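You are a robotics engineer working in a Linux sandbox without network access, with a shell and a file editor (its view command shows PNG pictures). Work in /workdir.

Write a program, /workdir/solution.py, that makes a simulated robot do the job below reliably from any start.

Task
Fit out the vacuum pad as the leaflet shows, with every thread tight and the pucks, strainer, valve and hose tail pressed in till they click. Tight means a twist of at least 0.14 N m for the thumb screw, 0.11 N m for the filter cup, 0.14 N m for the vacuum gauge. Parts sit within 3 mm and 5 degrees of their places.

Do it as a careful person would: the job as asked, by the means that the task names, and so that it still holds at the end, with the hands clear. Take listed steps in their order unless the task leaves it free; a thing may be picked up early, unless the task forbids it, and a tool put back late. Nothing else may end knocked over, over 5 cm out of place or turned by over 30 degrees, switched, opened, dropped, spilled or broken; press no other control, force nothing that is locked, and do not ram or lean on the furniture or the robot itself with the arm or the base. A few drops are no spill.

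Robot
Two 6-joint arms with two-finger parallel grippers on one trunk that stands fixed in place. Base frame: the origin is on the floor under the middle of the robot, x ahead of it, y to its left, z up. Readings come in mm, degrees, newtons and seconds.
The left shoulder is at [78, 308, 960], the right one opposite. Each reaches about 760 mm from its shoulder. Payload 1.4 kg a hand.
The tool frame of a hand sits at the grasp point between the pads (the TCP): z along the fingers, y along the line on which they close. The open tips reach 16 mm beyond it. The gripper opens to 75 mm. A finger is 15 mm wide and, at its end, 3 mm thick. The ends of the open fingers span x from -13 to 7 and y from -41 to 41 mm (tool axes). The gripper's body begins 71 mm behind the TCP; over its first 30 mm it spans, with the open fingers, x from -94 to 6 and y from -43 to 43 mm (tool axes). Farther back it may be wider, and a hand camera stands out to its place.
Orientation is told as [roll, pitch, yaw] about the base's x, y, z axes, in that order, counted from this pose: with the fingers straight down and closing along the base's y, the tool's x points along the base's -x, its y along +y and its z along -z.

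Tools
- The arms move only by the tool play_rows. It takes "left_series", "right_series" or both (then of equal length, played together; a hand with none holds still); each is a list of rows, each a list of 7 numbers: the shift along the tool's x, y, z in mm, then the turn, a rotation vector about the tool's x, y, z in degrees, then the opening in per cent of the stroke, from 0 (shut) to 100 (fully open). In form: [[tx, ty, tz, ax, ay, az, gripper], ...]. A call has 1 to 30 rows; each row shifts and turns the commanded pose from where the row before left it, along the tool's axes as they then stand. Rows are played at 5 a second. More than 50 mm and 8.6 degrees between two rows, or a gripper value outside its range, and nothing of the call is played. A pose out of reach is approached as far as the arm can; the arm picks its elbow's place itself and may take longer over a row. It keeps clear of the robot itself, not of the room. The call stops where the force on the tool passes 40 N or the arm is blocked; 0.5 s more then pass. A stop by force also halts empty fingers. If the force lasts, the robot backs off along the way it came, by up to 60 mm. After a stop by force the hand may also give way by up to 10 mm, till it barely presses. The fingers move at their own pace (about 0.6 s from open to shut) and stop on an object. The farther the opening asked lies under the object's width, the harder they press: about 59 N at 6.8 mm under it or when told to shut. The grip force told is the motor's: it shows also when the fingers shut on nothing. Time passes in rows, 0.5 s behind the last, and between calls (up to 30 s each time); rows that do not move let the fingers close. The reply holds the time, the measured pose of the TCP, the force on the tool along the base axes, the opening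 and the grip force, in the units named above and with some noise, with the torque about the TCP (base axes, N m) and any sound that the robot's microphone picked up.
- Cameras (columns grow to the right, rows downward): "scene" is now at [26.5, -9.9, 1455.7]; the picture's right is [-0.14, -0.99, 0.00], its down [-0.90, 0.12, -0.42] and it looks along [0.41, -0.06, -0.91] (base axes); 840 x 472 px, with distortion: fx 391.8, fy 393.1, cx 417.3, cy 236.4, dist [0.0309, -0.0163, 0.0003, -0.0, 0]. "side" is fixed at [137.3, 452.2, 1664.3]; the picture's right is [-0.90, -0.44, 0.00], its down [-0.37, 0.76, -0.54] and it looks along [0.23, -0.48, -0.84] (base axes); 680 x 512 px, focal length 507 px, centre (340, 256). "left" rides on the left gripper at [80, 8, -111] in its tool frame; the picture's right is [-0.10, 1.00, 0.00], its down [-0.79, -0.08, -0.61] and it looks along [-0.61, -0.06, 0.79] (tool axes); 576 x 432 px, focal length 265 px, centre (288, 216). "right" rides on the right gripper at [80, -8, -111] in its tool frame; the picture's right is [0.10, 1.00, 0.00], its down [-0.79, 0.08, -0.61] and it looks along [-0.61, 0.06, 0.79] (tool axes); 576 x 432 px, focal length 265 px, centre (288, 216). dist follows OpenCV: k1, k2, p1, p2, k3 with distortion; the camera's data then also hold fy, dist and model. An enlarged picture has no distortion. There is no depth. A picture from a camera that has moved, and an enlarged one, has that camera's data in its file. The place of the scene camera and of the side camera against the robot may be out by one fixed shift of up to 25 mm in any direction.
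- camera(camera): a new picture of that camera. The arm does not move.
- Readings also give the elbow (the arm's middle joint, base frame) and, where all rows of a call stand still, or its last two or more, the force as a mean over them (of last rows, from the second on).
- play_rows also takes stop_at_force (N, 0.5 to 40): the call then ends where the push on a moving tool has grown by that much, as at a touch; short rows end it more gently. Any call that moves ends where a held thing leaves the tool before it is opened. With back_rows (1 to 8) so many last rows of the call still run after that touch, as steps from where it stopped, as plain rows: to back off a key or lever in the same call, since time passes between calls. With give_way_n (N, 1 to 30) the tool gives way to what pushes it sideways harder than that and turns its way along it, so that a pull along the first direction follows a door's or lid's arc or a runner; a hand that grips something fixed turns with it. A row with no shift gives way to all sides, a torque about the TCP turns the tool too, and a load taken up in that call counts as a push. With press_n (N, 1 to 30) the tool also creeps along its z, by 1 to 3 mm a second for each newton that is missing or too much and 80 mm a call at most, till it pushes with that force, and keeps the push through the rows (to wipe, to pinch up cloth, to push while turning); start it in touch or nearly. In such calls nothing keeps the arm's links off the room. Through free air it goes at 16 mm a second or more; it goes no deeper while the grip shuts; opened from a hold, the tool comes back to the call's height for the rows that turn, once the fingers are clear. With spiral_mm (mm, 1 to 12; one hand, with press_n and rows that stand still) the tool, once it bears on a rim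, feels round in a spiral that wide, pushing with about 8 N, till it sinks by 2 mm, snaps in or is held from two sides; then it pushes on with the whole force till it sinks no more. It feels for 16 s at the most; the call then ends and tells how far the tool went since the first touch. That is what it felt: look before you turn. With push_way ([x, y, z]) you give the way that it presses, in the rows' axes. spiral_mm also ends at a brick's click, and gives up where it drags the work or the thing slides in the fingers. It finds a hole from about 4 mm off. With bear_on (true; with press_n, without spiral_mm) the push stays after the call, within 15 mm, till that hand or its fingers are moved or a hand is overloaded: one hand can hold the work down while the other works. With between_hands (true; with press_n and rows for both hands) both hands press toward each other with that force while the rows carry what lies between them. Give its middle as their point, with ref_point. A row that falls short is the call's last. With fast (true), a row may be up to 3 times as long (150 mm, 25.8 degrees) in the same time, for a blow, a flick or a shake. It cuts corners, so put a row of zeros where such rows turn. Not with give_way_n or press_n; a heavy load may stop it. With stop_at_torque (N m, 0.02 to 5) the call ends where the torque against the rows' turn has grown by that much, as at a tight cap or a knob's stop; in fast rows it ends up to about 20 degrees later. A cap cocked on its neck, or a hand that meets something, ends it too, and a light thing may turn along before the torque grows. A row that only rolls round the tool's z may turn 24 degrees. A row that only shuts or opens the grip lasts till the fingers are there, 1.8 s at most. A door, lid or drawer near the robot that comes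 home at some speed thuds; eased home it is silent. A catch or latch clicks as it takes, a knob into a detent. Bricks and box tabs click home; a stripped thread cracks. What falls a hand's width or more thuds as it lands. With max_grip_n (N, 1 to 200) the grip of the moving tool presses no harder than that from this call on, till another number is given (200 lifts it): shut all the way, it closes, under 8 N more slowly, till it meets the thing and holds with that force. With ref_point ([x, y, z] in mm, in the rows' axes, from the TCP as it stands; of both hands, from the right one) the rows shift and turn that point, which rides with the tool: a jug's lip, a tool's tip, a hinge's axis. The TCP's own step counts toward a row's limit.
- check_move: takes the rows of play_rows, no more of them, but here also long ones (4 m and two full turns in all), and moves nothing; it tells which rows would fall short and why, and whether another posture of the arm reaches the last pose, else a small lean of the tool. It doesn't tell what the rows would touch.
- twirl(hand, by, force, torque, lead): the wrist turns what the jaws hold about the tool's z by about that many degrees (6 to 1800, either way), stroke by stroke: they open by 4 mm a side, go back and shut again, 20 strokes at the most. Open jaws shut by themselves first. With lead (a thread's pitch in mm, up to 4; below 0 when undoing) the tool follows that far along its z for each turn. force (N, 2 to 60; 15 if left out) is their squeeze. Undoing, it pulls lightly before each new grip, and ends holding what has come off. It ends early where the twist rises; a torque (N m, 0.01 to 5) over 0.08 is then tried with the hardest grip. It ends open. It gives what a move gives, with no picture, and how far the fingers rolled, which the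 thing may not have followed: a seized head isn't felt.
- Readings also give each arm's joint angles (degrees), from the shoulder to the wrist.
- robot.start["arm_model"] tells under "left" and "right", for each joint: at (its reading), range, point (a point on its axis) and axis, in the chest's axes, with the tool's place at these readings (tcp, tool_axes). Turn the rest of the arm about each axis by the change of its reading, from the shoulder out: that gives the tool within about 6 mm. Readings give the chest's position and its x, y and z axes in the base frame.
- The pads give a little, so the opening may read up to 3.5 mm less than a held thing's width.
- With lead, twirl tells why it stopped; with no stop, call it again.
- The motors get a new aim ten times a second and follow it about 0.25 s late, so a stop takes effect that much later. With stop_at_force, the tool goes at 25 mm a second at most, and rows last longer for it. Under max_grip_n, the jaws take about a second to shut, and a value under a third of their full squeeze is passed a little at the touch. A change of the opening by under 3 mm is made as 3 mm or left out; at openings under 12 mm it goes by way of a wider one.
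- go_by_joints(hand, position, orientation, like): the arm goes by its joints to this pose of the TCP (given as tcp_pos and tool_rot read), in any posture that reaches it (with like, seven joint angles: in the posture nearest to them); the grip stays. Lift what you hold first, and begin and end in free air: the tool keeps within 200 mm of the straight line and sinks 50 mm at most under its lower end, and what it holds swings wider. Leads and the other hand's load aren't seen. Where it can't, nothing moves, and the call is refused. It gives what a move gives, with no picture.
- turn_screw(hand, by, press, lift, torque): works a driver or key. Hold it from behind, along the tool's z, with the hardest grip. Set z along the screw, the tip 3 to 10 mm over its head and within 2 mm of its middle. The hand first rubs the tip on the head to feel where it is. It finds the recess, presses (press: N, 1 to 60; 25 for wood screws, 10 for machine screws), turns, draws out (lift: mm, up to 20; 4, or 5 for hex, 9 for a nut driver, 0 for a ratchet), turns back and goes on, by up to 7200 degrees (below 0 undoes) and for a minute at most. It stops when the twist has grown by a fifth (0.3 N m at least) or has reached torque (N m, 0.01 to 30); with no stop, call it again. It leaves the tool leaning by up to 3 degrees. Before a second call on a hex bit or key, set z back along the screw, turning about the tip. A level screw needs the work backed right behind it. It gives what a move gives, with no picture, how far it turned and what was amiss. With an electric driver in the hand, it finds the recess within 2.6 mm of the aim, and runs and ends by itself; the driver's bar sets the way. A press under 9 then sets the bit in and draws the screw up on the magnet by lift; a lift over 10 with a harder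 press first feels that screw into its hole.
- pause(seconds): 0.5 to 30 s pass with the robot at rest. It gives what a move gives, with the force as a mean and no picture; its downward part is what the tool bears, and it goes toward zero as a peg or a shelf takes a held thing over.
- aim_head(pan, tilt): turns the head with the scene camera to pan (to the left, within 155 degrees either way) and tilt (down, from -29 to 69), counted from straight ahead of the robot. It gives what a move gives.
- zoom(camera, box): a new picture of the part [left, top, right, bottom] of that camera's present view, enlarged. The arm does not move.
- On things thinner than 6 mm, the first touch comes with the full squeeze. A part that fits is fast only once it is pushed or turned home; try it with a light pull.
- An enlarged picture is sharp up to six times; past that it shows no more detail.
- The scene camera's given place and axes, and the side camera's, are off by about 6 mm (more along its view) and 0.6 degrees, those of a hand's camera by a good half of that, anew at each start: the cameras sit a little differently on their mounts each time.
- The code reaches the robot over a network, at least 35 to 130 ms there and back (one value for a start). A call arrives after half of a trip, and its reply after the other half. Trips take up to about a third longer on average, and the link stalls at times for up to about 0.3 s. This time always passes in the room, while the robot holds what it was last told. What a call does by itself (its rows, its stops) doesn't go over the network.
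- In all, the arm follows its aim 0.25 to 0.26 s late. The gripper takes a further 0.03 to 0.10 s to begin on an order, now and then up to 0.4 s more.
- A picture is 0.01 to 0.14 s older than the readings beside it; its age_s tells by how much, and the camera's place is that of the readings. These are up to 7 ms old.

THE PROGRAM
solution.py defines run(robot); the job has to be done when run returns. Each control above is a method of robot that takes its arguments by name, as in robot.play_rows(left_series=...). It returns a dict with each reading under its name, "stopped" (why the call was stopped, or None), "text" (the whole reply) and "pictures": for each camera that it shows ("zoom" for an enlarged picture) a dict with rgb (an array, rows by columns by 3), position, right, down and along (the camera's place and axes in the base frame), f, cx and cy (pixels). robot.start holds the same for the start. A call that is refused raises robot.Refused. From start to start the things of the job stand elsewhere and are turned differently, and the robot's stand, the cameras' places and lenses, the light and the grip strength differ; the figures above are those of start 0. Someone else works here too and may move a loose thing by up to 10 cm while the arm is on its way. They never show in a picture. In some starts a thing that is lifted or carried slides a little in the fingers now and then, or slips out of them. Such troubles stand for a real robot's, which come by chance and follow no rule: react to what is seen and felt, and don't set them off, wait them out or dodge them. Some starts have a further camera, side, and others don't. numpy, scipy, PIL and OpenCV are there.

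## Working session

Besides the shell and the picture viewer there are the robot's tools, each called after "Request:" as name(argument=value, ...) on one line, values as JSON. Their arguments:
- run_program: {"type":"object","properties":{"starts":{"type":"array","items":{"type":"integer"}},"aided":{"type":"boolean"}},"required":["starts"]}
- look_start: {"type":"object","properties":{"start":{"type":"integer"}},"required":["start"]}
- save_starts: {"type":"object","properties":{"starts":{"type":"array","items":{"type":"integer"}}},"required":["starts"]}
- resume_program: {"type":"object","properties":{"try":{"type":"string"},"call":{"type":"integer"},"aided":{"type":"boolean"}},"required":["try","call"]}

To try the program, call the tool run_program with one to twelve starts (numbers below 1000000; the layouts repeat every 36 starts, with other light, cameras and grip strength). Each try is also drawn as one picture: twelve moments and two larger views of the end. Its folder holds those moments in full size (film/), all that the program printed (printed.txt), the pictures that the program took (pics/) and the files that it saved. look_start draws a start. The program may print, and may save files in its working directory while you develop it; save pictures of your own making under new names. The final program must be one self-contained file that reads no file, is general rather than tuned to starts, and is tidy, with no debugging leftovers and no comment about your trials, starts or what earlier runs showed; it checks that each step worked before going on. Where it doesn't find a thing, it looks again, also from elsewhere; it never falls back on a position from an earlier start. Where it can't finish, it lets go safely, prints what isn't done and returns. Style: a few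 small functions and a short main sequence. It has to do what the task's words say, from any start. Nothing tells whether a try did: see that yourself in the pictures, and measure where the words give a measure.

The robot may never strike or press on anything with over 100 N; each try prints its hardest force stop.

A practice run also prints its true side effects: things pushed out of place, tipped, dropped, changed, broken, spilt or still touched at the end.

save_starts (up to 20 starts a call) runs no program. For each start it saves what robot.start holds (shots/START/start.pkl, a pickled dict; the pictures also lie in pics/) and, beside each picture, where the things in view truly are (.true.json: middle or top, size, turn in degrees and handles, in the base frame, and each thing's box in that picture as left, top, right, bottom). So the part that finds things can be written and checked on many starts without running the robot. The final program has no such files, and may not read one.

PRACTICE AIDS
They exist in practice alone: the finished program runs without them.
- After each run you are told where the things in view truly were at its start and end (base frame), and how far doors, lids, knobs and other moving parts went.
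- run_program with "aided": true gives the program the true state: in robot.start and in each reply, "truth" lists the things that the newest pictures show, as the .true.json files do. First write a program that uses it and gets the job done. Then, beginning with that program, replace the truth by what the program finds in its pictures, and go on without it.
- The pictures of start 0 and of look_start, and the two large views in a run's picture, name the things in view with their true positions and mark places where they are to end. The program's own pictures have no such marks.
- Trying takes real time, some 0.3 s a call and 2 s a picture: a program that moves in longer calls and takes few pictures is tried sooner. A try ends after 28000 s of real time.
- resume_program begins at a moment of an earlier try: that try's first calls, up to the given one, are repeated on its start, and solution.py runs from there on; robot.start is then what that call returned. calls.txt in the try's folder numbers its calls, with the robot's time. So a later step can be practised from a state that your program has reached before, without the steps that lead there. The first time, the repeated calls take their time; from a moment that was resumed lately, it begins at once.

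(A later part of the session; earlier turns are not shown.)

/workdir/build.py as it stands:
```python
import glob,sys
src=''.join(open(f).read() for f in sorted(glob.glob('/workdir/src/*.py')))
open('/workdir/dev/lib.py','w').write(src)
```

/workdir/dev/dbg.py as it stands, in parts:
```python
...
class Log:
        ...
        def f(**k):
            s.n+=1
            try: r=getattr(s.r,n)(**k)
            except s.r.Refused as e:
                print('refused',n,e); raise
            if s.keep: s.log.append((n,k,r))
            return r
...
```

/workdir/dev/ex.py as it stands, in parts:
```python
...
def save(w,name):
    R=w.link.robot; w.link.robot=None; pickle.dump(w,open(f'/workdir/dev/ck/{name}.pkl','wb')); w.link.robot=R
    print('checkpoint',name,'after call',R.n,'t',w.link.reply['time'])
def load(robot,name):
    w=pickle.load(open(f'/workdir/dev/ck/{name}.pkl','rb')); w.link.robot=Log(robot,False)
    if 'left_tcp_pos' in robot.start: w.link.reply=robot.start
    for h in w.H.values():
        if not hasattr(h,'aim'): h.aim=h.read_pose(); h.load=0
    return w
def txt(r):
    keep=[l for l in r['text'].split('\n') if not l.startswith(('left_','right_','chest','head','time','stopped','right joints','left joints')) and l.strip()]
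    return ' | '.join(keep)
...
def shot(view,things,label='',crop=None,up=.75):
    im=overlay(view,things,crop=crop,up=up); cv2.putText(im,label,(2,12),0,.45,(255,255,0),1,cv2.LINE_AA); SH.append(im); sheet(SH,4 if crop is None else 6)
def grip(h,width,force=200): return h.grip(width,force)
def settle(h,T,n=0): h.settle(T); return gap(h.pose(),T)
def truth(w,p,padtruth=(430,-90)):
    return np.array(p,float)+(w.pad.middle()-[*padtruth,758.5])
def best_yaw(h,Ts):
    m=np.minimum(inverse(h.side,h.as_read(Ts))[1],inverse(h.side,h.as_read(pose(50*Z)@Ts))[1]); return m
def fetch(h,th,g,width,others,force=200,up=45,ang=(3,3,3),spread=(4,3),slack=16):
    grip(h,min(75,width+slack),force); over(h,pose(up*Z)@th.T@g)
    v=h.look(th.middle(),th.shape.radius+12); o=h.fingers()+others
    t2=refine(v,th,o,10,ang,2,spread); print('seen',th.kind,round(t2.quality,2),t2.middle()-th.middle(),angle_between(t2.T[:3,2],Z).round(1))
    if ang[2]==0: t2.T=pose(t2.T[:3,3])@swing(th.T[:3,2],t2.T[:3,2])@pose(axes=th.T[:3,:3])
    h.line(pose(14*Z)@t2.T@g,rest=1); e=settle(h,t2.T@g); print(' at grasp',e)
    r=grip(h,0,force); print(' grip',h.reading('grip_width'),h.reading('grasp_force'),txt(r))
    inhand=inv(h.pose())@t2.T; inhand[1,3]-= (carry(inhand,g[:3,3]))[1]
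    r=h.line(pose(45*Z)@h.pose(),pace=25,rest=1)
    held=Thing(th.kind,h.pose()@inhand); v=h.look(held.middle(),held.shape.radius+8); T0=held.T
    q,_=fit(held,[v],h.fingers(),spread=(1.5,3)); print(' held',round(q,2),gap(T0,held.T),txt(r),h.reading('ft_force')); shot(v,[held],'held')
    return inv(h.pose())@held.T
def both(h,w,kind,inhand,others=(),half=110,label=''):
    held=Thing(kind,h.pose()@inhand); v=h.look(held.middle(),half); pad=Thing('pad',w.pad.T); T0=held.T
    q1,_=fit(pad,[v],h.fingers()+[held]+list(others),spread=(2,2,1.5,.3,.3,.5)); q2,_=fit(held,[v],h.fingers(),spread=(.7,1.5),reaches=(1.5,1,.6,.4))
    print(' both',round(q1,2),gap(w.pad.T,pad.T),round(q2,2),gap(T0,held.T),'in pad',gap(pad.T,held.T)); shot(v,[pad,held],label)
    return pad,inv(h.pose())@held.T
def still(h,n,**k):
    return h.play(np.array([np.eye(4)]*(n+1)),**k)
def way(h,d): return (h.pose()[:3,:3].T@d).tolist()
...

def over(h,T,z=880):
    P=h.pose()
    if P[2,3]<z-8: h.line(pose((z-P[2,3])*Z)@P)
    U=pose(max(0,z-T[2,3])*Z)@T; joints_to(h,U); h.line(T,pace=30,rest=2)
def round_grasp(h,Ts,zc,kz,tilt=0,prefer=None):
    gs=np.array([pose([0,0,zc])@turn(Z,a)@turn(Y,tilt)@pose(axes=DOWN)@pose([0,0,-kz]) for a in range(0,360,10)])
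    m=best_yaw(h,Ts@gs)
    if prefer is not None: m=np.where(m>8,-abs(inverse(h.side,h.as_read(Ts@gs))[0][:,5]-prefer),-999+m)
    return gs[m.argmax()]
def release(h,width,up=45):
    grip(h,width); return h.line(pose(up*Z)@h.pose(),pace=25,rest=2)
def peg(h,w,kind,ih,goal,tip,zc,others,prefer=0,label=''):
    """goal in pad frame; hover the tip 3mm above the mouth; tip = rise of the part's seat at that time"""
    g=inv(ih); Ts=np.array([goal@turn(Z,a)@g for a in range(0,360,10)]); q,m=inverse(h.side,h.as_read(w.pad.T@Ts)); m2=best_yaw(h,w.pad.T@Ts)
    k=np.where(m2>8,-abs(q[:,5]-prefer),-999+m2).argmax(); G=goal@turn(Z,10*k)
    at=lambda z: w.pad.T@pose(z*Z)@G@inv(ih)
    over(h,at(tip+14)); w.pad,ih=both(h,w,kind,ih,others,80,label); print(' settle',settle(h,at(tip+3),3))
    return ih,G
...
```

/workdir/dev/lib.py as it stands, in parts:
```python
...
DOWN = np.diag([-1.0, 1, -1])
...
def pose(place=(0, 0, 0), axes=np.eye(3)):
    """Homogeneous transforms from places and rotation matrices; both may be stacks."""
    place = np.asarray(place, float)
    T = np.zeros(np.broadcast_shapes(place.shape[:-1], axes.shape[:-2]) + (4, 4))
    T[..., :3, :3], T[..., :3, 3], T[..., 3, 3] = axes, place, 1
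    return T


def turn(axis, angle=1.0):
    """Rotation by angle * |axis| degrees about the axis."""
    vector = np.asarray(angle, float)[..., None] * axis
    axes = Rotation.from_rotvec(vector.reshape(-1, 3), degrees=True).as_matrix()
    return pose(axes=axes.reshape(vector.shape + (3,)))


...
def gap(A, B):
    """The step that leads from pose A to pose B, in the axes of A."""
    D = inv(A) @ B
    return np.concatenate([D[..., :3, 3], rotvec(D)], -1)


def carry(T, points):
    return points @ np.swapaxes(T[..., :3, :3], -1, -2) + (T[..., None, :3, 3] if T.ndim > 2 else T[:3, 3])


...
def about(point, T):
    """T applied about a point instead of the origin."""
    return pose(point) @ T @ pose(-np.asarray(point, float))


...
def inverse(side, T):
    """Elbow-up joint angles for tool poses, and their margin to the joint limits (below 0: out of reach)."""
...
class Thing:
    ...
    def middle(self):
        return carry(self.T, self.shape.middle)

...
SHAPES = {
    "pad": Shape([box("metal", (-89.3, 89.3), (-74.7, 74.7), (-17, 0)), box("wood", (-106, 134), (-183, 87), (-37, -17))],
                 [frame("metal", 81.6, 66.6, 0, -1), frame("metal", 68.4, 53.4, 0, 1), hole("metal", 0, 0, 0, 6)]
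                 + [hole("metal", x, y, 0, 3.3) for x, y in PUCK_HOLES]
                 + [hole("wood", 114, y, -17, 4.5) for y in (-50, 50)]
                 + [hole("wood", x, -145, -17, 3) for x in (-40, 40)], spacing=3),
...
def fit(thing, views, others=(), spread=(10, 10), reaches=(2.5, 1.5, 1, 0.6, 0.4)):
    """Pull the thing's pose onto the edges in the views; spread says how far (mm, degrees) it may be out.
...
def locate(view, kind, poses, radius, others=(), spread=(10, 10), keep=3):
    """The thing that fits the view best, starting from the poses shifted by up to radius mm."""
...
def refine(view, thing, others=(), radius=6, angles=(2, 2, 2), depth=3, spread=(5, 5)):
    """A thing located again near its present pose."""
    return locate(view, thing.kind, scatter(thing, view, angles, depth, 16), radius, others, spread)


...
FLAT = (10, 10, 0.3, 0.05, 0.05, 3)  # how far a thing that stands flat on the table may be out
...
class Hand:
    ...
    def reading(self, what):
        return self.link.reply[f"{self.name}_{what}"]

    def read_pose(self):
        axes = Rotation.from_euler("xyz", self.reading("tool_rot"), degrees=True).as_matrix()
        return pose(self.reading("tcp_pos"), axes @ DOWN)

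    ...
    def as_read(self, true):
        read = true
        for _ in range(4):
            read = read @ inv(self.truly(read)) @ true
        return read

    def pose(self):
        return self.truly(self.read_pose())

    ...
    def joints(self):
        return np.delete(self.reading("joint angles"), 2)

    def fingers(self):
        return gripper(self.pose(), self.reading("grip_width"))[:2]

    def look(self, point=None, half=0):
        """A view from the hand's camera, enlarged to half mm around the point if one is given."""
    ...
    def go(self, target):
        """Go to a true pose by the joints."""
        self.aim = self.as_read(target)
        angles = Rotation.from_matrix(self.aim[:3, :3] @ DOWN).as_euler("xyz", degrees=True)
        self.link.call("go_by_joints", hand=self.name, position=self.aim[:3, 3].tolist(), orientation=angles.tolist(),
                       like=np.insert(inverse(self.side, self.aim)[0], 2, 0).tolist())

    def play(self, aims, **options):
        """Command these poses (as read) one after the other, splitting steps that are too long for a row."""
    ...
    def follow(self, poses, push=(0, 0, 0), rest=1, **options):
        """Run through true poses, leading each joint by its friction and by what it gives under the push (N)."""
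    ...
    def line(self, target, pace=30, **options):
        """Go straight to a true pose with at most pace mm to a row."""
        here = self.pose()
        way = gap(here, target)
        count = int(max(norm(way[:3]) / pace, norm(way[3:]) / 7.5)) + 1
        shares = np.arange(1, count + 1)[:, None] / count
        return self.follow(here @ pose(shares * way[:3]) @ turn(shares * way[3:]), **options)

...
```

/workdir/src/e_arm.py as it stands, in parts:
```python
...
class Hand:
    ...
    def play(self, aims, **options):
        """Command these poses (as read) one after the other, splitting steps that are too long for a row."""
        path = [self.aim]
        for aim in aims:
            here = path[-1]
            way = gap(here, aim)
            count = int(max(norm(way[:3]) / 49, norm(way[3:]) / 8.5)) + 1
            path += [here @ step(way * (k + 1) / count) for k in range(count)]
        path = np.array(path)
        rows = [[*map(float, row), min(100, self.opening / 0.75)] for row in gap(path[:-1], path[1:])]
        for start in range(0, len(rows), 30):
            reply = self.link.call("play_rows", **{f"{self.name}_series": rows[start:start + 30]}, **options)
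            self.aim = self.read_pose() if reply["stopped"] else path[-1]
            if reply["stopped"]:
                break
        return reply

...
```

Request:
resume_program(try="014_start8", call=67)

```text
start 8: the program ran to its end; ended at 179 s after 86 calls; force stops 0; side effects: none; picture: runs/021_start8/film.png
truly, at the start (base frame, mm): vacuum pad middle [430.0, -90.0, 758.0], turned -90.0 degrees; long seal strip middle [429.0, 278.0, 764.0], turned -91.0 degrees; long seal strip middle [460.0, 236.0, 764.0], turned -90.0 degrees; short seal strip middle [460.0, 192.0, 764.0], turned -90.0 degrees; short seal strip middle [460.0, 148.0, 764.0], turned -90.0 degrees; wooden fence middle [460.0, 100.0, 770.0], turned 0.0 degrees; manifold block middle [509.0, -434.0, 778.0], turned -122.0 degrees; filter cartridge middle [382.0, -326.0, 770.0], turned -160.0 degrees; thumb screw middle [320.0, -400.0, 767.0], turned -90.0 degrees; thumb screw middle [320.0, -455.0, 767.0], turned -90.0 degrees; bronze strainer middle [320.0, -345.0, 758.0], turned -90.0 degrees; support puck middle [351.0, 319.0, 748.0], turned -167.0 degrees; support puck middle [398.0, 368.0, 748.0], turned -178.0 degrees; support puck middle [276.0, 77.0, 750.0], turned 90.0 degrees; support puck middle [253.0, 189.0, 748.0], turned 16.0 degrees; filter cup middle [428.0, -261.0, 778.0], turned 77.0 degrees
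truly, at the end (base frame, mm): vacuum pad middle [430.0, -90.0, 758.0], turned -90.0 degrees; long seal strip middle [429.0, 278.0, 764.0], turned -91.0 degrees; long seal strip middle [460.0, 236.0, 764.0], turned -90.0 degrees; short seal strip middle [460.0, 192.0, 764.0], turned -90.0 degrees; short seal strip middle [460.0, 148.0, 764.0], turned -90.0 degrees; wooden fence middle [460.0, 100.0, 770.0], turned 0.0 degrees; manifold block middle [509.0, -434.0, 778.0], turned -122.0 degrees; filter cartridge middle [382.0, -326.0, 770.0], turned -160.0 degrees; thumb screw middle [320.0, -400.0, 767.0], turned -90.0 degrees; thumb screw middle [320.0, -455.0, 767.0], turned -90.0 degrees; bronze strainer middle [320.0, -345.0, 758.0], turned -90.0 degrees; support puck middle [351.0, 319.0, 748.0], turned -167.0 degrees; support puck middle [398.0, 368.0, 748.0], turned -178.0 degrees; support puck middle [276.0, 77.0, 750.0], turned 90.0 degrees; support puck middle [253.0, 189.0, 748.0], turned 16.0 degrees; filter cup middle [428.0, -261.0, 778.0], turned 77.0 degrees
[array([ 1.72, -0.33, -0.19]), array([2.12, 0.56, 0.09])] [-0.85 -0.8  -0.12]
4 [-0.9, 0.1, 3.4] [ 0.12 -0.41 -0.36] [ 0.08 -0.22  0.03]
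10 [-1.2, -0.8, 8.4] [-0.05 -0.94 -1.42] [ 0.4  -0.37 -0.14]
20 [-1.4, -1.2, 19.2] [-0.31 -1.67 -3.48] [ 0.88 -0.48 -0.09]
[array([-0.17,  1.33,  0.22]), array([2.65, 0.73, 1.96])] [-0.51 -0.12  0.27]
4 [0.7, 0.8, 4.4] [ 0.43 -0.91 -0.56] [ 0.01 -0.2  -0.01]
10 [-2.3, -0.6, 7.9] [ 0.16 -1.12 -1.63] [ 0.11 -0.39 -0.01]
20 [-2.3, -0.7, 17.9] [ 1.09 -2.63 -3.39] [ 0.29 -0.59  0.07]
[array([-0.1 ,  0.4 ,  0.59]), array([ 1.25, -0.31,  1.74])] [-0.32 -0.22  0.79]
4 [-0.7, 0.0, 3.4] [ 0.31 -0.5  -0.37] [ 0.1  -0.19 -0.04]
10 [0.4, 0.0, 9.8] [-0.46 -1.42 -1.34] [ 0.11 -0.39 -0.08]
20 [0.5, 0.7, 19.7] [-2.3  -3.36 -3.34] [ 0.61 -0.57 -0.14]
[array([-1.13, -0.27, -0.21]), array([ 0.87,  0.96, -0.02])] [-0.01  0.44 -0.25]
4 [0.9, 0.6, 4.2] [ 0.01 -0.41 -0.22] [-0.1   0.1  -0.02]
10 [1.7, 0.3, 9.2] [-0.89  0.5  -1.3 ] [ 0.1 -0.  -0. ]
20 [-1.0, 0.2, 17.3] [-0.84 -1.   -2.53] [0.11 0.4  0.  ]
[array([0.89, 1.32, 2.32]), array([0.32, 1.33, 1.23])] [0.64 0.58 0.12]
4 [-0.6, -1.6, 2.8] [-0.98  0.4  -0.42] [ 0.01 -0.1   0.01]
10 [1.2, -0.2, 9.8] [-1.93  0.38 -1.66] [-0.04 -0.4  -0.07]
20 [-0.7, 0.4, 18.4] [-2.8  -1.89 -3.51] [-0.65 -0.72 -0.27]
[array([ 2.38,  0.37, -0.39]), array([1.6 , 0.98, 1.18])] [ 0.72  0.36 -0.32]
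4 [0.2, -0.7, 3.3] [-0.09 -0.3  -0.2 ] [-0.1   0.1  -0.01]
10 [-0.1, -0.9, 9.0] [-0.38 -0.61 -0.99] [0.03 0.1  0.09]
20 [-1.4, -0.8, 17.1] [-1.53 -1.08 -2.56] [-0.31  0.78 -0.04]
0 [-31.17  -0.03] 0.24845473463839274 0.7688290437394187
1 [75.41 -0.09] 0.5074456350583133 7.675607369868256
2 [82.61  0.04] 0.5808060294849057 5.259832306296822
3 [12.81 -0.17] 0.23580765893023206 2.160190255927499
4 [10.17 -0.  ] 0.11787559685735964 3.47523094341264
5 [7.19 0.01] 0.059985496441267765 0.318292958761778
```

```bash
cd /workdir; python3 - <<'E'
s=open('dev/ex.py').read()
a=s.index('def both('); b=s.index('def still')
s=s[:a]+'''def both(h,w,kind,inhand,others=(),half=110,label=''):
    held=Thing(kind,h.pose()@inhand); v=h.look(held.middle(),half); T0=held.T
    pad=refine(v,Thing('pad',w.pad.T),h.fingers()+[held]+list(others),8,(0,0,.6),0,(3,3,1.5,.3,.3,.7)); q2,_=fit(held,[v],h.fingers(),spread=(.7,1.5),reaches=(1.5,1,.6,.4))
    print(' both',round(pad.quality,2),gap(w.pad.T,pad.T),round(q2,2),'in pad',gap(pad.T,held.T))
    if label: shot(v,[pad,held],label)
    return pad,inv(h.pose())@held.T
'''+s[b:]
a=s.index('def peg(')
s=s[:a]+'''def peg(h,w,kind,ih,goal,tip,others,prefer=0,label='',sym=range(0,360,10),sink=6,push=2.5):
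    g=inv(ih); Ts=np.array([goal@turn(Z,a)@g for a in sym]); q,m=inverse(h.side,h.as_read(w.pad.T@Ts)); m2=best_yaw(h,w.pad.T@Ts)
    k=np.where(m2>8,-abs(q[:,5]-prefer),-999+m2).argmax(); G=goal@turn(Z,sym[k])
    at=lambda z: w.pad.T@pose(z*Z)@G@inv(ih)
    over(h,at(tip+10)); w.pad,ih=both(h,w,kind,ih,others,80,label); rng=np.random.default_rng(0)
    for n in range(15):
        off=pose(rng.normal(size=3)*[1,1,0]*min(1.2,.15*n)); h.settle(off@at(tip+2),.8); e0=gap(w.pad.T@G,h.pose()@ih)
        h.line(off@at(tip-sink),2,push=-push*Z,rest=2); e=gap(w.pad.T@G,h.pose()@ih); print('  peck',e0[:3],e,h.reading('ft_force'))
        if e[2]<tip-3: break
    return ih,G
def spin(h,P,point,angle,drop=0,**k):
    n=int(abs(angle)/7.5)+1; s=np.arange(1,n+1)/n
    T=pose(-drop*s[:,None]*Z)@pose(point)@turn(Z,angle*s)@pose(-point)@P
    return h.follow(T,**k),T[-1]
def safe(f):
    def run(robot):
        import traceback
        try: f(robot)
        except Exception as e: print('ERR',repr(e),[(os.path.basename(x.filename),x.lineno,x.name) for x in traceback.extract_tb(e.__traceback__)[1:6]])
    return run
def check(h,w,th,others=(),label='',half=None):
    v=h.look(th.middle(),half or 70); w.pad=refine(v,Thing('pad',w.pad.T),h.fingers()+[th]+list(others),8,(0,0,.6),0,(3,3,1.5,.3,.3,.7))
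    t=refine(v,th,h.fingers(),5,(1,1,1),1,(1.5,2)); print(' check',th.kind,round(w.pad.quality,2),round(t.quality,2),gap(w.pad.T,t.T))
    if label: shot(v,[t,w.pad],label)
    return t
'''
s=s.replace("def still(h,n,**k):\n    return h.play(np.array([np.eye(4)]*(n+1)),**k)","def still(h,n,**k):\n    return h.play([h.aim]*n,**k)")
s=s.replace("def fetch(","def over(h,T,z=880):\n    P=h.pose()\n    if P[2,3]<z-8: h.line(pose((z-P[2,3])*Z)@P,rest=0)\n    h.go(pose(max(0,z-T[2,3])*Z)@T); h.line(T,pace=30,rest=2)\ndef fetch(") if s.count('def over(')==0 else s
s=s.replace("r=grip(h,0,force); print","r=grip(h,0,force); h.load=4.6*(th.kind=='manifold'); print").replace("    grip(h,width); return","    grip(h,width); h.load=0; return")
open('dev/ex.py','w').write(s)
E
grep -c "def over" dev/ex.py; cat > solution.py <<'E'
import sys; sys.path.insert(0,'/workdir/dev')
from ex import *
@safe
def run(robot):
    w=load(robot,'s8'); h=w.H['right']
    p=truth(w,[509,-434,778]); p[2]=w.z0+18+20
    th=locate(w.v,'manifold',pose(p)@turn(Z,np.arange(-40,-20,4))@pose(-SHAPES['manifold'].middle),20,spread=FLAT)
    g=pose([18,0,17])@turn(Z,0)@turn(Y,-15)@pose(axes=DOWN)@pose([0,0,-8])
    ih=fetch(h,th,g,36,[],ang=(1,1,2),spread=(3,3,1,.5,.5,3))
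    pre=lambda y,z: w.pad.T@pose([0,-109+y,-17+z])@inv(ih)
    over(h,pre(-18,14),900)
    w.pad,ih=both(h,w,'manifold',ih)
    for n in range(6):
        h.settle(pre(-15,1)); h.line(pre(-15,0),push=-1.5*Z); print(gap(w.pad.T,h.pose()@ih))
        r=h.line(pre(0,0),2,push=-1.5*Z+1.5*w.pad.T[:3,1],rest=2); e=gap(w.pad.T,h.pose()@ih); print(e,h.reading('ft_force'))
        if e[1]>-117: break
    r=h.line(pre(0,0),2,push=-3*Z+3.5*w.pad.T[:3,1],rest=3); e=gap(w.pad.T,h.pose()@ih); print(e,h.reading('ft_force'))
    w.pad,ih=both(h,w,'manifold',ih,label='in'); h.line(h.pose())
    r=release(h,56); w.man=man=check(h,w,Thing('manifold',w.pad.T@pose([0,-109,-17])),half=100)
    sc=Thing('screw',pose([*truth(w,[320,-400,0])[:2],w.z0+18])); g=round_grasp(h,sc.T,26,10,prefer=0)
    ih=fetch(h,sc,g,22,[],ang=(1,1,0),spread=(3,3,1,.5,.5,.1))
    ih,G=peg(h,w,'screw',ih,pose([-40,-145,-11]),14,[man],prefer=-90,sink=14); w.ih=ih;w.G=G; save(w,'s8s')
    P=w.pad.T@G@pose(4*Z)@inv(ih); c=(w.pad.T@G)[:3,3]; P=about(c,turn(Z,0))@P
    for k in range(9):
        r,Q=spin(h,P,c,-180,push=-3*Z); print('stroke',gap(w.pad.T@G,h.pose()@ih),h.reading('ft_force'),h.reading('ft_torque'),h.joints()[5],txt(r))
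        h.line(h.pose(),rest=0); grip(h,30); spin(h,Q,c,180); h.settle(P); 
        if k%2==0: check(h,w,Thing('screw',w.pad.T@G@pose(3*Z)),[man],'s',50)
        grip(h,0,15)
E
```

```text
1
```

Request:
resume_program(try="014_start8", call=67)

```text
start 8: the program ran to its end; ended at 283 s after 127 calls; force stops 0; side effects: vp screw0 is still touched; picture: runs/022_start8/film.png
truly, at the start (base frame, mm): vacuum pad middle [430.0, -90.0, 758.0], turned -90.0 degrees; long seal strip middle [429.0, 278.0, 764.0], turned -91.0 degrees; long seal strip middle [460.0, 236.0, 764.0], turned -90.0 degrees; short seal strip middle [460.0, 192.0, 764.0], turned -90.0 degrees; short seal strip middle [460.0, 148.0, 764.0], turned -90.0 degrees; wooden fence middle [460.0, 100.0, 770.0], turned 0.0 degrees; manifold block middle [509.0, -434.0, 778.0], turned -122.0 degrees; filter cartridge middle [382.0, -326.0, 770.0], turned -160.0 degrees; thumb screw middle [320.0, -400.0, 767.0], turned -90.0 degrees; thumb screw middle [320.0, -455.0, 767.0], turned -90.0 degrees; bronze strainer middle [320.0, -345.0, 758.0], turned -90.0 degrees; support puck middle [351.0, 319.0, 748.0], turned -167.0 degrees; support puck middle [398.0, 368.0, 748.0], turned -178.0 degrees; support puck middle [276.0, 77.0, 750.0], turned 90.0 degrees; support puck middle [253.0, 189.0, 748.0], turned 16.0 degrees; filter cup middle [428.0, -261.0, 778.0], turned 77.0 degrees
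truly, at the end (base frame, mm): vacuum pad middle [430.0, -90.0, 758.0], turned -90.0 degrees; long seal strip middle [429.0, 278.0, 764.0], turned -91.0 degrees; long seal strip middle [460.0, 236.0, 764.0], turned -90.0 degrees; short seal strip middle [460.0, 192.0, 764.0], turned -90.0 degrees; short seal strip middle [460.0, 148.0, 764.0], turned -90.0 degrees; wooden fence middle [460.0, 100.0, 770.0], turned 0.0 degrees; manifold block middle [416.0, -152.0, 780.0], turned -90.0 degrees; filter cartridge middle [382.0, -326.0, 770.0], turned -160.0 degrees; thumb screw middle [376.0, -187.0, 776.0], turned -121.0 degrees; thumb screw middle [320.0, -455.0, 767.0], turned -90.0 degrees; bronze strainer middle [320.0, -345.0, 758.0], turned -90.0 degrees; support puck middle [351.0, 319.0, 748.0], turned -167.0 degrees; support puck middle [398.0, 368.0, 748.0], turned -178.0 degrees; support puck middle [276.0, 77.0, 750.0], turned 90.0 degrees; support puck middle [253.0, 189.0, 748.0], turned 16.0 degrees; filter cup middle [428.0, -261.0, 778.0], turned 77.0 degrees
seen manifold 0.68 [-0.47 -1.74  1.26] 0.4
 at grasp [ 0.21 -1.01  0.11  0.2   0.15 -0.03]
 grip 35.8 55.4 
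 held 0.62 [ 0.19 -0.35 -0.48 -0.82 -0.16  0.09]  [-0.6, -0.6, -6.3]
 both 0.59 [ 0.42 -0.51  0.34 -0.12 -0.13 -0.13] 0.64 in pad [   0.55 -125.02   -4.47    0.73    0.18    0.01]
[  -0.29 -124.38  -17.78   -0.15   -0.09    0.09]
[  -0.91 -106.96  -17.2     0.31    0.19    0.09] [-2.7, -2.1, -2.3]
[  -0.77 -106.02  -17.14    0.49    0.09    0.24] [0.9, -3.1, -1.6]
 both 0.56 [-1.55  2.79  0.83  0.36  0.02  0.37] 0.7 in pad [   0.09 -108.93  -17.17    0.41    0.08   -0.15]
 check manifold 0.62 0.68 [  -0.34 -108.87  -17.45    0.3    -0.2    -0.06]
seen screw 0.67 [ 1.89 -2.44 -1.43] 0.7
 at grasp [-0.4  -0.14 -0.22 -0.04 -0.36  0.09]
 grip 20.4 54.7 
 held 0.68 [-0.5   0.17  0.41  0.25  0.77 -0.01]  [-0.4, 0.9, -0.9]
 both 0.66 [-0.8   1.3  -1.08 -0.03 -0.07  0.25] 0.75 in pad [ -39.8  -145.02   11.95   -0.19   -0.16  139.9 ]
  peck [ 0.42  1.25 15.74] [ 1.01  2.4   6.07  0.35 -0.22 -0.16] [-1.2, 0.3, 9.5]
checkpoint s8s after call 48 t 117.8
stroke [ -2.56   2.08   3.35   0.47  -0.48 179.94] [3.9, 0.8, 2.2] [-0.1, 0.31, 0.01] 73.0 
 check screw 0.54 0.76 [ -40.68 -144.58   -7.14   -0.54    0.36  140.28]
stroke [  -1.29    0.92    4.53   -1.17    0.65 -179.36] [1.0, 0.0, 3.6] [-0.05, 0.03, 0.01] 72.7 
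stroke [  -2.07    1.37    4.9    -1.62    0.78 -179.87] [0.1, 0.4, 4.3] [-0.04, 0.06, 0.03] 73.2 
 check screw 0.54 0.74 [ -40.41 -144.57   -7.56   -0.67    0.4   139.77]
stroke [  -1.36    1.17    3.75   -1.6     0.57 -179.57] [2.0, 0.7, 3.8] [-0.02, 0.11, 0.04] 72.9 
stroke [  -2.35    1.67    2.27   -1.64    0.9  -179.77] [1.3, 0.5, 1.2] [-0.01, 0.0, 0.04] 73.0 
 check screw 0.54 0.74 [ -40.44 -144.78   -7.98   -0.49    0.27  139.48]
stroke [  -1.93    1.36    4.27   -1.72    0.76 -179.3 ] [2.1, 0.2, 2.2] [-0.01, 0.04, 0.05] 72.6 
stroke [  -0.64    0.87    5.06   -0.88    0.8  -178.99] [1.2, 0.4, 2.7] [-0.03, -0.07, 0.03] 72.2 
 check screw 0.54 0.73 [ -40.   -145.12   -7.77   -0.31    0.33  138.86]
stroke [  -1.57    0.57    3.89   -1.34    0.39 -179.61] [0.1, 0.1, 2.2] [0.05, -0.03, 0.0] 72.7 
stroke [  -2.8     1.52    3.79   -1.91    0.64 -179.41] [3.5, -0.1, 0.0] [-0.09, 0.19, 0.01] 72.5 
 check screw 0.54 0.73 [ -40.18 -144.98   -8.9    -0.28    0.24  139.  ]
```

```bash
cd /workdir; cat > solution.py <<'E'
import sys; sys.path.insert(0,'/workdir/dev')
from ex import *
@safe
def run(robot):
    w=load(robot,'s8s'); h=w.H['right']; ih=w.ih; G=w.G; man=w.man; h.aim=h.read_pose()
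    P=w.pad.T@G@pose(1*Z)@inv(ih); c=(w.pad.T@G)[:3,3]
    grip(h,32); h.line(pose(40*Z)@h.pose()); h.go(pose(40*Z)@P); h.line(P)
    for k,f in enumerate((8,8,8,8,8,12,16,22,30,45)):
        h.settle(P); grip(h,0,f); Q=P; out=[]
        for part in range(4):
            r,Q=spin(h,Q,c,-45,push=-3*Z); out.append(h.reading('ft_torque')[2])
        print('stroke',f,h.reading('grasp_force'),out,gap(w.pad.T@G,h.pose()@ih)[:3],txt(r),r['stopped'] or '')
        h.line(h.pose(),rest=0); grip(h,30); spin(h,Q,c,180)
        if k in (1,4,7,9): check(h,w,Thing('screw',w.pad.T@G@pose(0*Z)),[man],'s',50)
        if k==5: save(w,'s8t')
E
```

```text
(no output)
```

Request:
resume_program(try="022_start8", call=194)

```text
start 8: the program ran to its end; ended at 508 s after 114 calls; force stops 0; side effects: none; picture: runs/023_start8/film.png
truly, at the start (base frame, mm): vacuum pad middle [430.0, -90.0, 758.0], turned -90.0 degrees; long seal strip middle [429.0, 278.0, 764.0], turned -91.0 degrees; long seal strip middle [460.0, 236.0, 764.0], turned -90.0 degrees; short seal strip middle [460.0, 192.0, 764.0], turned -90.0 degrees; short seal strip middle [460.0, 148.0, 764.0], turned -90.0 degrees; wooden fence middle [460.0, 100.0, 770.0], turned 0.0 degrees; manifold block middle [509.0, -434.0, 778.0], turned -122.0 degrees; filter cartridge middle [382.0, -326.0, 770.0], turned -160.0 degrees; thumb screw middle [320.0, -400.0, 767.0], turned -90.0 degrees; thumb screw middle [320.0, -455.0, 767.0], turned -90.0 degrees; bronze strainer middle [320.0, -345.0, 758.0], turned -90.0 degrees; support puck middle [351.0, 319.0, 748.0], turned -167.0 degrees; support puck middle [398.0, 368.0, 748.0], turned -178.0 degrees; support puck middle [276.0, 77.0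, 750.0], turned 90.0 degrees; support puck middle [253.0, 189.0, 748.0], turned 16.0 degrees; filter cup middle [428.0, -261.0, 778.0], turned 77.0 degrees
truly, at the end (base frame, mm): vacuum pad middle [430.0, -90.0, 758.0], turned -90.0 degrees; long seal strip middle [429.0, 278.0, 764.0], turned -91.0 degrees; long seal strip middle [460.0, 236.0, 764.0], turned -90.0 degrees; short seal strip middle [460.0, 192.0, 764.0], turned -90.0 degrees; short seal strip middle [460.0, 148.0, 764.0], turned -90.0 degrees; wooden fence middle [460.0, 100.0, 770.0], turned 0.0 degrees; manifold block middle [508.0, -433.0, 778.0], turned -122.0 degrees; filter cartridge middle [382.0, -326.0, 770.0], turned -160.0 degrees; thumb screw middle [476.0, -207.0, 768.0], turned 74.0 degrees; thumb screw middle [320.0, -455.0, 767.0], turned -90.0 degrees; bronze strainer middle [320.0, -345.0, 758.0], turned -90.0 degrees; support puck middle [351.0, 319.0, 748.0], turned -167.0 degrees; support puck middle [398.0, 368.0, 748.0], turned -178.0 degrees; support puck middle [276.0, 77.0, 750.0], turned 90.0 degrees; support puck middle [253.0, 189.0, 748.0], turned 16.0 degrees; filter cup middle [428.0, -261.0, 778.0], turned 77.0 degrees
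stroke 8 31.6 [0.03, 0.01, 0.03, 0.0] [ 0.41  5.06 -6.13]  
stroke 8 0.0 [0.04, 0.01, -0.01, 0.03] [ 1.18  5.66 -5.63]  
 check screw 0.53 0.07 [ -37.37 -138.37  -12.15    1.32   -0.9   140.68]
stroke 8 10.6 [0.01, 0.03, 0.0, -0.01] [ 1.76  7.47 -7.11]  
stroke 8 0.2 [0.02, 0.01, 0.01, 0.03] [ 1.95  6.23 -6.69]  
stroke 8 0.1 [0.04, 0.05, 0.01, -0.01] [ 0.77  5.76 -6.62]  
 check screw 0.53 0.07 [ -39.14 -135.33  -11.02    0.62    0.36  139.52]
stroke 12 3.6 [0.02, 0.03, 0.03, 0.03] [ 0.96  6.82 -6.19]  
checkpoint s8t after call 69 t 423.4
stroke 16 0.1 [0.03, 0.01, 0.03, 0.02] [ 1.26  6.23 -6.17]  
stroke 22 24.3 [0.04, 0.01, 0.0, 0.03] [ 2.36  6.85 -5.66]  
 check screw 0.53 0.07 [ -38.37 -138.57  -10.6    -0.01   -0.78  140.05]
stroke 30 25.7 [0.0, 0.04, 0.02, 0.03] [ 1.3   6.11 -5.99]  
stroke 45 8.4 [0.04, 0.0, -0.01, 0.02] [ 0.78  8.16 -6.07]  
 check screw 0.53 0.08 [ -35.6  -144.24  -11.34    0.91   -0.56  140.74]
```

View /workdir/runs/023_start8/film.png

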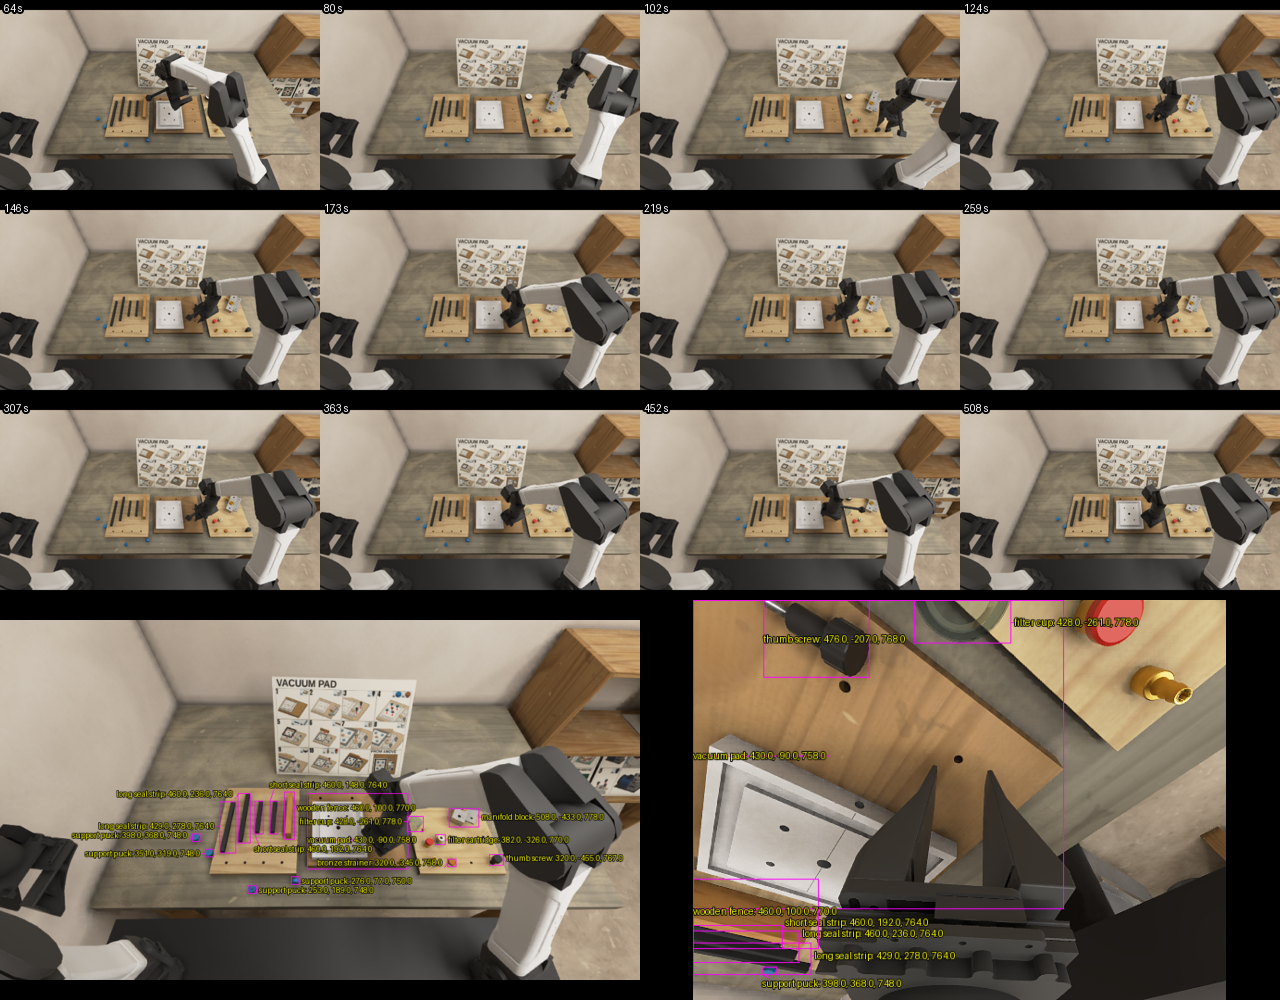

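```bash
cd /workdir; for t in 022 023; do sed -n '68,90p' runs/${t}_start8/calls.txt | tr '\n' ';'; echo; done; sed -n '190,197p' runs/023_start8/calls.txt | tr '\n' ';'
```

```text
68 67.2 s play_rows;69 68.7 s go_by_joints;70 69.4 s play_rows;71 70.8 s play_rows;72 70.9 s zoom;73 72.5 s play_rows;74 73.6 s play_rows;75 74.6 s play_rows;76 75.6 s play_rows;77 76.6 s play_rows;78 78.1 s play_rows;79 79.5 s play_rows;80 79.5 s zoom;81 81.0 s play_rows;82 82.2 s go_by_joints;83 83.0 s play_rows;84 84.6 s play_rows;85 84.6 s zoom;86 86.0 s play_rows;87 87.0 s play_rows;88 89.6 s play_rows;89 91.2 s play_rows;90 91.2 s zoom;
68 67.2 s play_rows;69 68.7 s go_by_joints;70 69.4 s play_rows;71 70.8 s play_rows;72 70.9 s zoom;73 72.5 s play_rows;74 73.6 s play_rows;75 74.6 s play_rows;76 75.6 s play_rows;77 76.6 s play_rows;78 78.1 s play_rows;79 79.7 s play_rows;80 79.8 s zoom;81 81.2 s play_rows;82 82.5 s go_by_joints;83 83.3 s play_rows;84 84.8 s play_rows;85 84.9 s zoom;86 86.3 s play_rows;87 87.3 s play_rows;88 89.8 s play_rows;89 91.5 s play_rows;90 91.5 s zoom;
190 285.5 s play_rows;191 286.7 s play_rows;192 287.7 s play_rows;193 287.8 s zoom;194 290.6 s play_rows;195 291.6 s play_rows;196 292.8 s play_rows;197 293.6 s go_by_joints;
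```

```bash
cd /workdir; python3 - <<'E'
s=open('src/e_arm.py').read()
s=s.replace("count = int(max(norm(way[:3]) / 49, norm(way[3:]) / 8.5)) + 1","count = int(max(norm(way[:3]) / 49, norm(way[3:]) / 8.5) / (3 if options.get(\"fast\") else 1)) + 1")
open('src/e_arm.py','w').write(s)
s=open('dev/ex.py').read()
s=s.replace("n=int(abs(angle)/7.5)+1; s=np.arange(1,n+1)/n","n=int(abs(angle)/15)+1; s=np.arange(1,n+1)/n; k['fast']=True")
s=s.replace("print(' at grasp',e)","").replace("print(' grip',h.reading('grip_width'),h.reading('grasp_force'),txt(r))","print(' grip',h.reading('grip_width'),end='')")
s=s.replace(",txt(r),h.reading('ft_force')); shot(v,[held],'held')",",r['stopped'] or ''); shot(v,[held],'held')")
s+='''
def manifold(w):
    h=w.H['right']; p=truth(w,[509,-434,778]); p[2]=w.z0+18+20
    th=locate(w.v,'manifold',pose(p)@turn(Z,np.arange(-40,-20,4))@pose(-SHAPES['manifold'].middle),20,spread=FLAT)
    g=pose([18,0,17])@turn(Z,0)@turn(Y,-15)@pose(axes=DOWN)@pose([0,0,-8])
    for _ in range(3):
        ih=fetch(h,th,g,36,[],ang=(1,1,2),spread=(3,3,1,.5,.5,3))
        if h.reading('grip_width')>30: break
    pre=lambda y,z: w.pad.T@pose([0,-109+y,-17+z])@inv(ih)
    over(h,pre(-18,14),900)
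    w.pad,ih=both(h,w,'manifold',ih)
    for n in range(6):
        h.settle(pre(-15,1)); h.line(pre(-15,0),push=-1.5*Z)
        r=h.line(pre(0,0),2,push=-1.5*Z+1.5*w.pad.T[:3,1],rest=2); e=gap(w.pad.T,h.pose()@ih); print(e,h.reading('ft_force'))
        if e[1]>-117: break
    h.line(h.pose()); r=release(h,56); w.man=check(h,w,Thing('manifold',w.pad.T@pose([0,-109,-17])),half=100)
def thread(h,w,kind,ih,G,width,forces,others,rise=2):
    P=w.pad.T@G@pose(rise*Z)@inv(ih); c=(w.pad.T@G)[:3,3]; first=True
    for k,f in enumerate(forces):
        if not first: h.settle(P,1.5)
        first=False; grip(h,0,f)
        r,Q=spin(h,P,c,-190,push=-3*Z); h.play([h.aim]*3); print(' ',f,h.reading('grip_width'),h.reading('ft_torque')[2],round(gap(Q,h.pose())[5],1),round(gap(w.pad.T@G,h.pose()@ih)[2],1),txt(r),r['stopped'] or '',end=';')
        h.line(h.pose(),rest=0); grip(h,width+9); spin(h,Q,c,190)
        if k%4==3: check(h,w,Thing(kind,w.pad.T@G@pose(rise*Z)),others,'',50)
    print(); release(h,width+9)
def press(h,w,kind,ih,G,forces=(4,8,12,16,22,28)):
    P=h.pose()
    for f in forces:
        r=h.follow(P[None],-f*Z,rest=3); print(' ',f,h.reading('ft_force')[2],round(gap(w.pad.T@G,h.pose()@ih)[2],1),txt(r),r['stopped'] or '',end=';')
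    h.follow(P[None]); print()
'''
open('dev/ex.py','w').write(s)
E
python3 build.py; cat > solution.py <<'E'
import sys; sys.path.insert(0,'/workdir/dev')
from ex import *
@safe
def run(robot):
    w=load(robot,'s8'); h=w.H['right']; manifold(w); man=w.man; M=pose([0,-109,-17]); O=[man]
    def get(kind,xy,zc,kz,width,force=200):
        t=Thing(kind,pose([*xy,w.z0+18])); g=round_grasp(h,t.T,zc,kz,prefer=0); return fetch(h,t,g,width,[],force,ang=(1,1,0),spread=(3,3,1,.5,.5,.1))
    B=lambda x,y: carry(w.B[1].T,np.array([x,y,0.]))[:2]
    ih=get('screw',truth(w,[322,-402,0])[:2],26,10,22)
    ih,G=peg(h,w,'screw',ih,pose([-40,-145,-11]),14,O,prefer=-95,sink=10)
    thread(h,w,'screw',ih,G,22,[8]*13+[12,16,22],O); O.append(Thing('screw',w.pad.T@G))
    ih=get('cartridge',truth(w,[384,-328,0])[:2],18,9,18,15)
    ih,G=peg(h,w,'cartridge',ih,M@pose([-28,0,30]),11,O,sink=10); press(h,w,'cartridge',ih,G,(4,8)); release(h,28); O.append(check(h,w,Thing('cartridge',w.pad.T@G),O,'cart'))
    ih=get('cup',truth(w,[430,-263,0])[:2],30,8,36,15)
    ih,G=peg(h,w,'cup',ih,M@pose([-28,0,24]),30,O,prefer=-95,sink=30,label='cup')
    thread(h,w,'cup',ih,G,36,[6]*8,O); O.append(check(h,w,Thing('cup',w.pad.T@G),O,'cup'))
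    ih=get('gauge',B(100,80),22,10,42,30)
    ih,G=peg(h,w,'gauge',ih,M@pose([22,0,24]),11,O,prefer=-95,sink=8,label='gauge')
    thread(h,w,'gauge',ih,G,42,[6]*12,O); O.append(check(h,w,Thing('gauge',w.pad.T@G),O,'gauge'))
    ih=get('valve',B(-60,80),23,11,20)
    ih,G=peg(h,w,'valve',ih,M@pose([66.5,0,24]),11,O,sink=10,label='valve'); press(h,w,'valve',ih,G); release(h,28); O.append(check(h,w,Thing('valve',w.pad.T@G),O,'valve'))
E
```

```text
(no output)
```

Request:
resume_program(try="014_start8", call=67)

```text
start 8: the program ran to its end; ended at 903 s after 595 calls; force stops 0; side effects: none; picture: runs/024_start8/film.png
truly, at the start (base frame, mm): vacuum pad middle [430.0, -90.0, 758.0], turned -90.0 degrees; long seal strip middle [429.0, 278.0, 764.0], turned -91.0 degrees; long seal strip middle [460.0, 236.0, 764.0], turned -90.0 degrees; short seal strip middle [460.0, 192.0, 764.0], turned -90.0 degrees; short seal strip middle [460.0, 148.0, 764.0], turned -90.0 degrees; wooden fence middle [460.0, 100.0, 770.0], turned 0.0 degrees; manifold block middle [509.0, -434.0, 778.0], turned -122.0 degrees; filter cartridge middle [382.0, -326.0, 770.0], turned -160.0 degrees; thumb screw middle [320.0, -400.0, 767.0], turned -90.0 degrees; thumb screw middle [320.0, -455.0, 767.0], turned -90.0 degrees; bronze strainer middle [320.0, -345.0, 758.0], turned -90.0 degrees; support puck middle [351.0, 319.0, 748.0], turned -167.0 degrees; support puck middle [398.0, 368.0, 748.0], turned -178.0 degrees; support puck middle [276.0, 77.0, 750.0], turned 90.0 degrees; support puck middle [253.0, 189.0, 748.0], turned 16.0 degrees; filter cup middle [428.0, -261.0, 778.0], turned 77.0 degrees
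truly, at the end (base frame, mm): vacuum pad middle [421.0, -89.0, 758.0], turned -82.0 degrees; long seal strip middle [429.0, 278.0, 764.0], turned -91.0 degrees; long seal strip middle [460.0, 236.0, 764.0], turned -90.0 degrees; short seal strip middle [460.0, 192.0, 764.0], turned -90.0 degrees; short seal strip middle [460.0, 148.0, 764.0], turned -90.0 degrees; wooden fence middle [460.0, 100.0, 770.0], turned 0.0 degrees; manifold block middle [416.0, -154.0, 780.0], turned -82.0 degrees; filter cartridge middle [388.0, -156.0, 802.0], turned -172.0 degrees; thumb screw middle [381.0, -192.0, 775.0], turned 36.0 degrees; thumb screw middle [320.0, -455.0, 767.0], turned -90.0 degrees; bronze strainer middle [320.0, -345.0, 758.0], turned -90.0 degrees; support puck middle [351.0, 319.0, 748.0], turned -167.0 degrees; support puck middle [398.0, 368.0, 748.0], turned -178.0 degrees; support puck middle [276.0, 77.0, 750.0], turned 90.0 degrees; support puck middle [253.0, 189.0, 748.0], turned 16.0 degrees; filter cup middle [388.0, -156.0, 804.0], turned 54.0 degrees
0.11 -0.23 10.55 -0.06  0.15 -0.32] [-0.9, -0.4, 9.6]
  peck [-1.35  1.95 12.15] [-1.01  1.64 10.36 -0.05  0.29 -0.22] [-2.0, -1.1, 8.3]
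  peck [-0.38 -3.61 12.11] [-0.08 -2.38 10.62  0.07  0.01 -0.31] [-0.9, 0.3, 8.0]
  peck [ 1.7  -1.94 12.74] [ 0.5  -1.49 10.74  0.02  0.23 -0.01] [0.1, 1.4, 9.7]
  6 41.2 0.07 0.1 1.2  ;  6 41.2 0.06 0.2 -0.6  ;  6 41.7 0.06 -0.2 -0.5  ;  6 41.2 0.03 -0.2 0.0  ; check gauge 0.46 0.61 [  16.49 -115.84   11.42   -0.5     0.16   78.08]
  6 41.7 0.06 0.3 -0.3  ;  6 41.4 0.02 -0.0 -0.8  ;  6 41.7 0.03 -0.1 -6.5  ;  6 41.2 0.09 -0.1 -6.2  ; check gauge 0.46 0.6 [  16.52 -115.4    10.44   -0.45    0.23   79.3 ]
  6 41.4 0.08 -0.0 -7.1  ;  6 41.4 0.05 -0.1 -7.0  ;  6 41.4 0.09 0.2 -7.5  ;  6 41.4 0.07 -0.1 -6.9  ; check gauge 0.45 0.63 [  16.72 -115.44   10.52   -0.47    0.32   79.93]

 check gauge 0.45 0.56 [  26.6  -114.5    10.08   -0.49    0.17   79.79]
seen valve 0.78 [ 0.36 -0.   -0.65] 1.0
 grip 18.5 held 0.88 [-0.21 -0.61  0.44 -1.3   0.13  0.01] 
 both 0.48 [-10.81   1.56   0.29   0.02  -0.02   0.68] 0.72 in pad [  74.23 -111.63   27.97    0.65    0.06   19.21]
  peck [-0.09  0.15 12.34] [ 0.09 -0.63  9.77 -0.25 -0.23 -0.08] [1.2, 0.4, 8.7]
  peck [ 1.43 -0.39 15.53] [ 1.28 -0.93  9.46  0.04 -0.43 -0.08] [1.9, 0.2, 8.5]
  peck [ 1.28  0.28 12.8 ] [ 2.42 -0.18  9.52 -0.07 -0.72  0.02] [2.7, 0.9, 9.5]
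  peck [-0.81  0.06 13.78] [ 0.42 -0.74  9.58 -0.06 -0.43 -0.08] [2.0, 1.0, 9.2]
  peck [-0.68  0.25 14.6 ] [ 1.23  0.17  9.5  -0.06 -0.63 -0.08] [2.8, 1.2, 9.5]
  peck [-0.71 -0.7  12.93] [ 0.36 -0.24  9.2  -0.06 -0.52  0.12] [-1.5, -1.4, 6.8]
  peck [ 0.07  1.09 10.4 ] [ 0.09 -0.46  9.25  0.06  0.16 -0.08] [2.3, 1.7, 8.9]
  peck [-0.35 -1.25 10.56] [-0.07 -0.64  9.17 -0.04  0.17  0.12] [-0.2, 0.0, 9.0]
  peck [ 0.57 -0.14 13.07] [ 2.93 -0.76  9.27 -0.06 -0.52 -0.08] [1.6, 0.6, 9.6]
  peck [-1.31  0.29 12.  ] [-0.34 -0.84  9.15  0.04 -0.33 -0.08] [1.8, 0.7, 9.2]
  peck [-0.82  0.32 12.52] [ 1.2  -0.79  9.03 -0.07 -0.73 -0.18] [-0.7, 0.4, 7.8]
  peck [ 0.15  0.06 12.53] [ 2.91 -0.4   9.09 -0.06 -0.62  0.02] [1.5, 0.5, 8.1]
  peck [-1.01  0.37 12.88] [ 1.67 -0.64  8.87  0.04 -0.53 -0.08] [0.1, -0.7, 7.8]
  peck [ 0.53 -1.76 10.18] [ 0.36 -1.53  8.93 -0.05 -0.12  0.12] [1.9, 0.7, 8.9]
  peck [ 2.46  0.46 12.24] [ 4.81 -0.85  9.09 -0.07 -0.73 -0.18] [3.3, 0.9, 9.6]
  4 6.1 9.5  ;  8 8.0 8.9  ;  12 11.5 8.4  ;  16 14.8 7.9  ;  22 21.4 6.9  ;  28 24.7 6.3  ;
 check valve 0.5 0.22 [  66.81 -104.24    7.72    0.49   -0.68   18.67]
```

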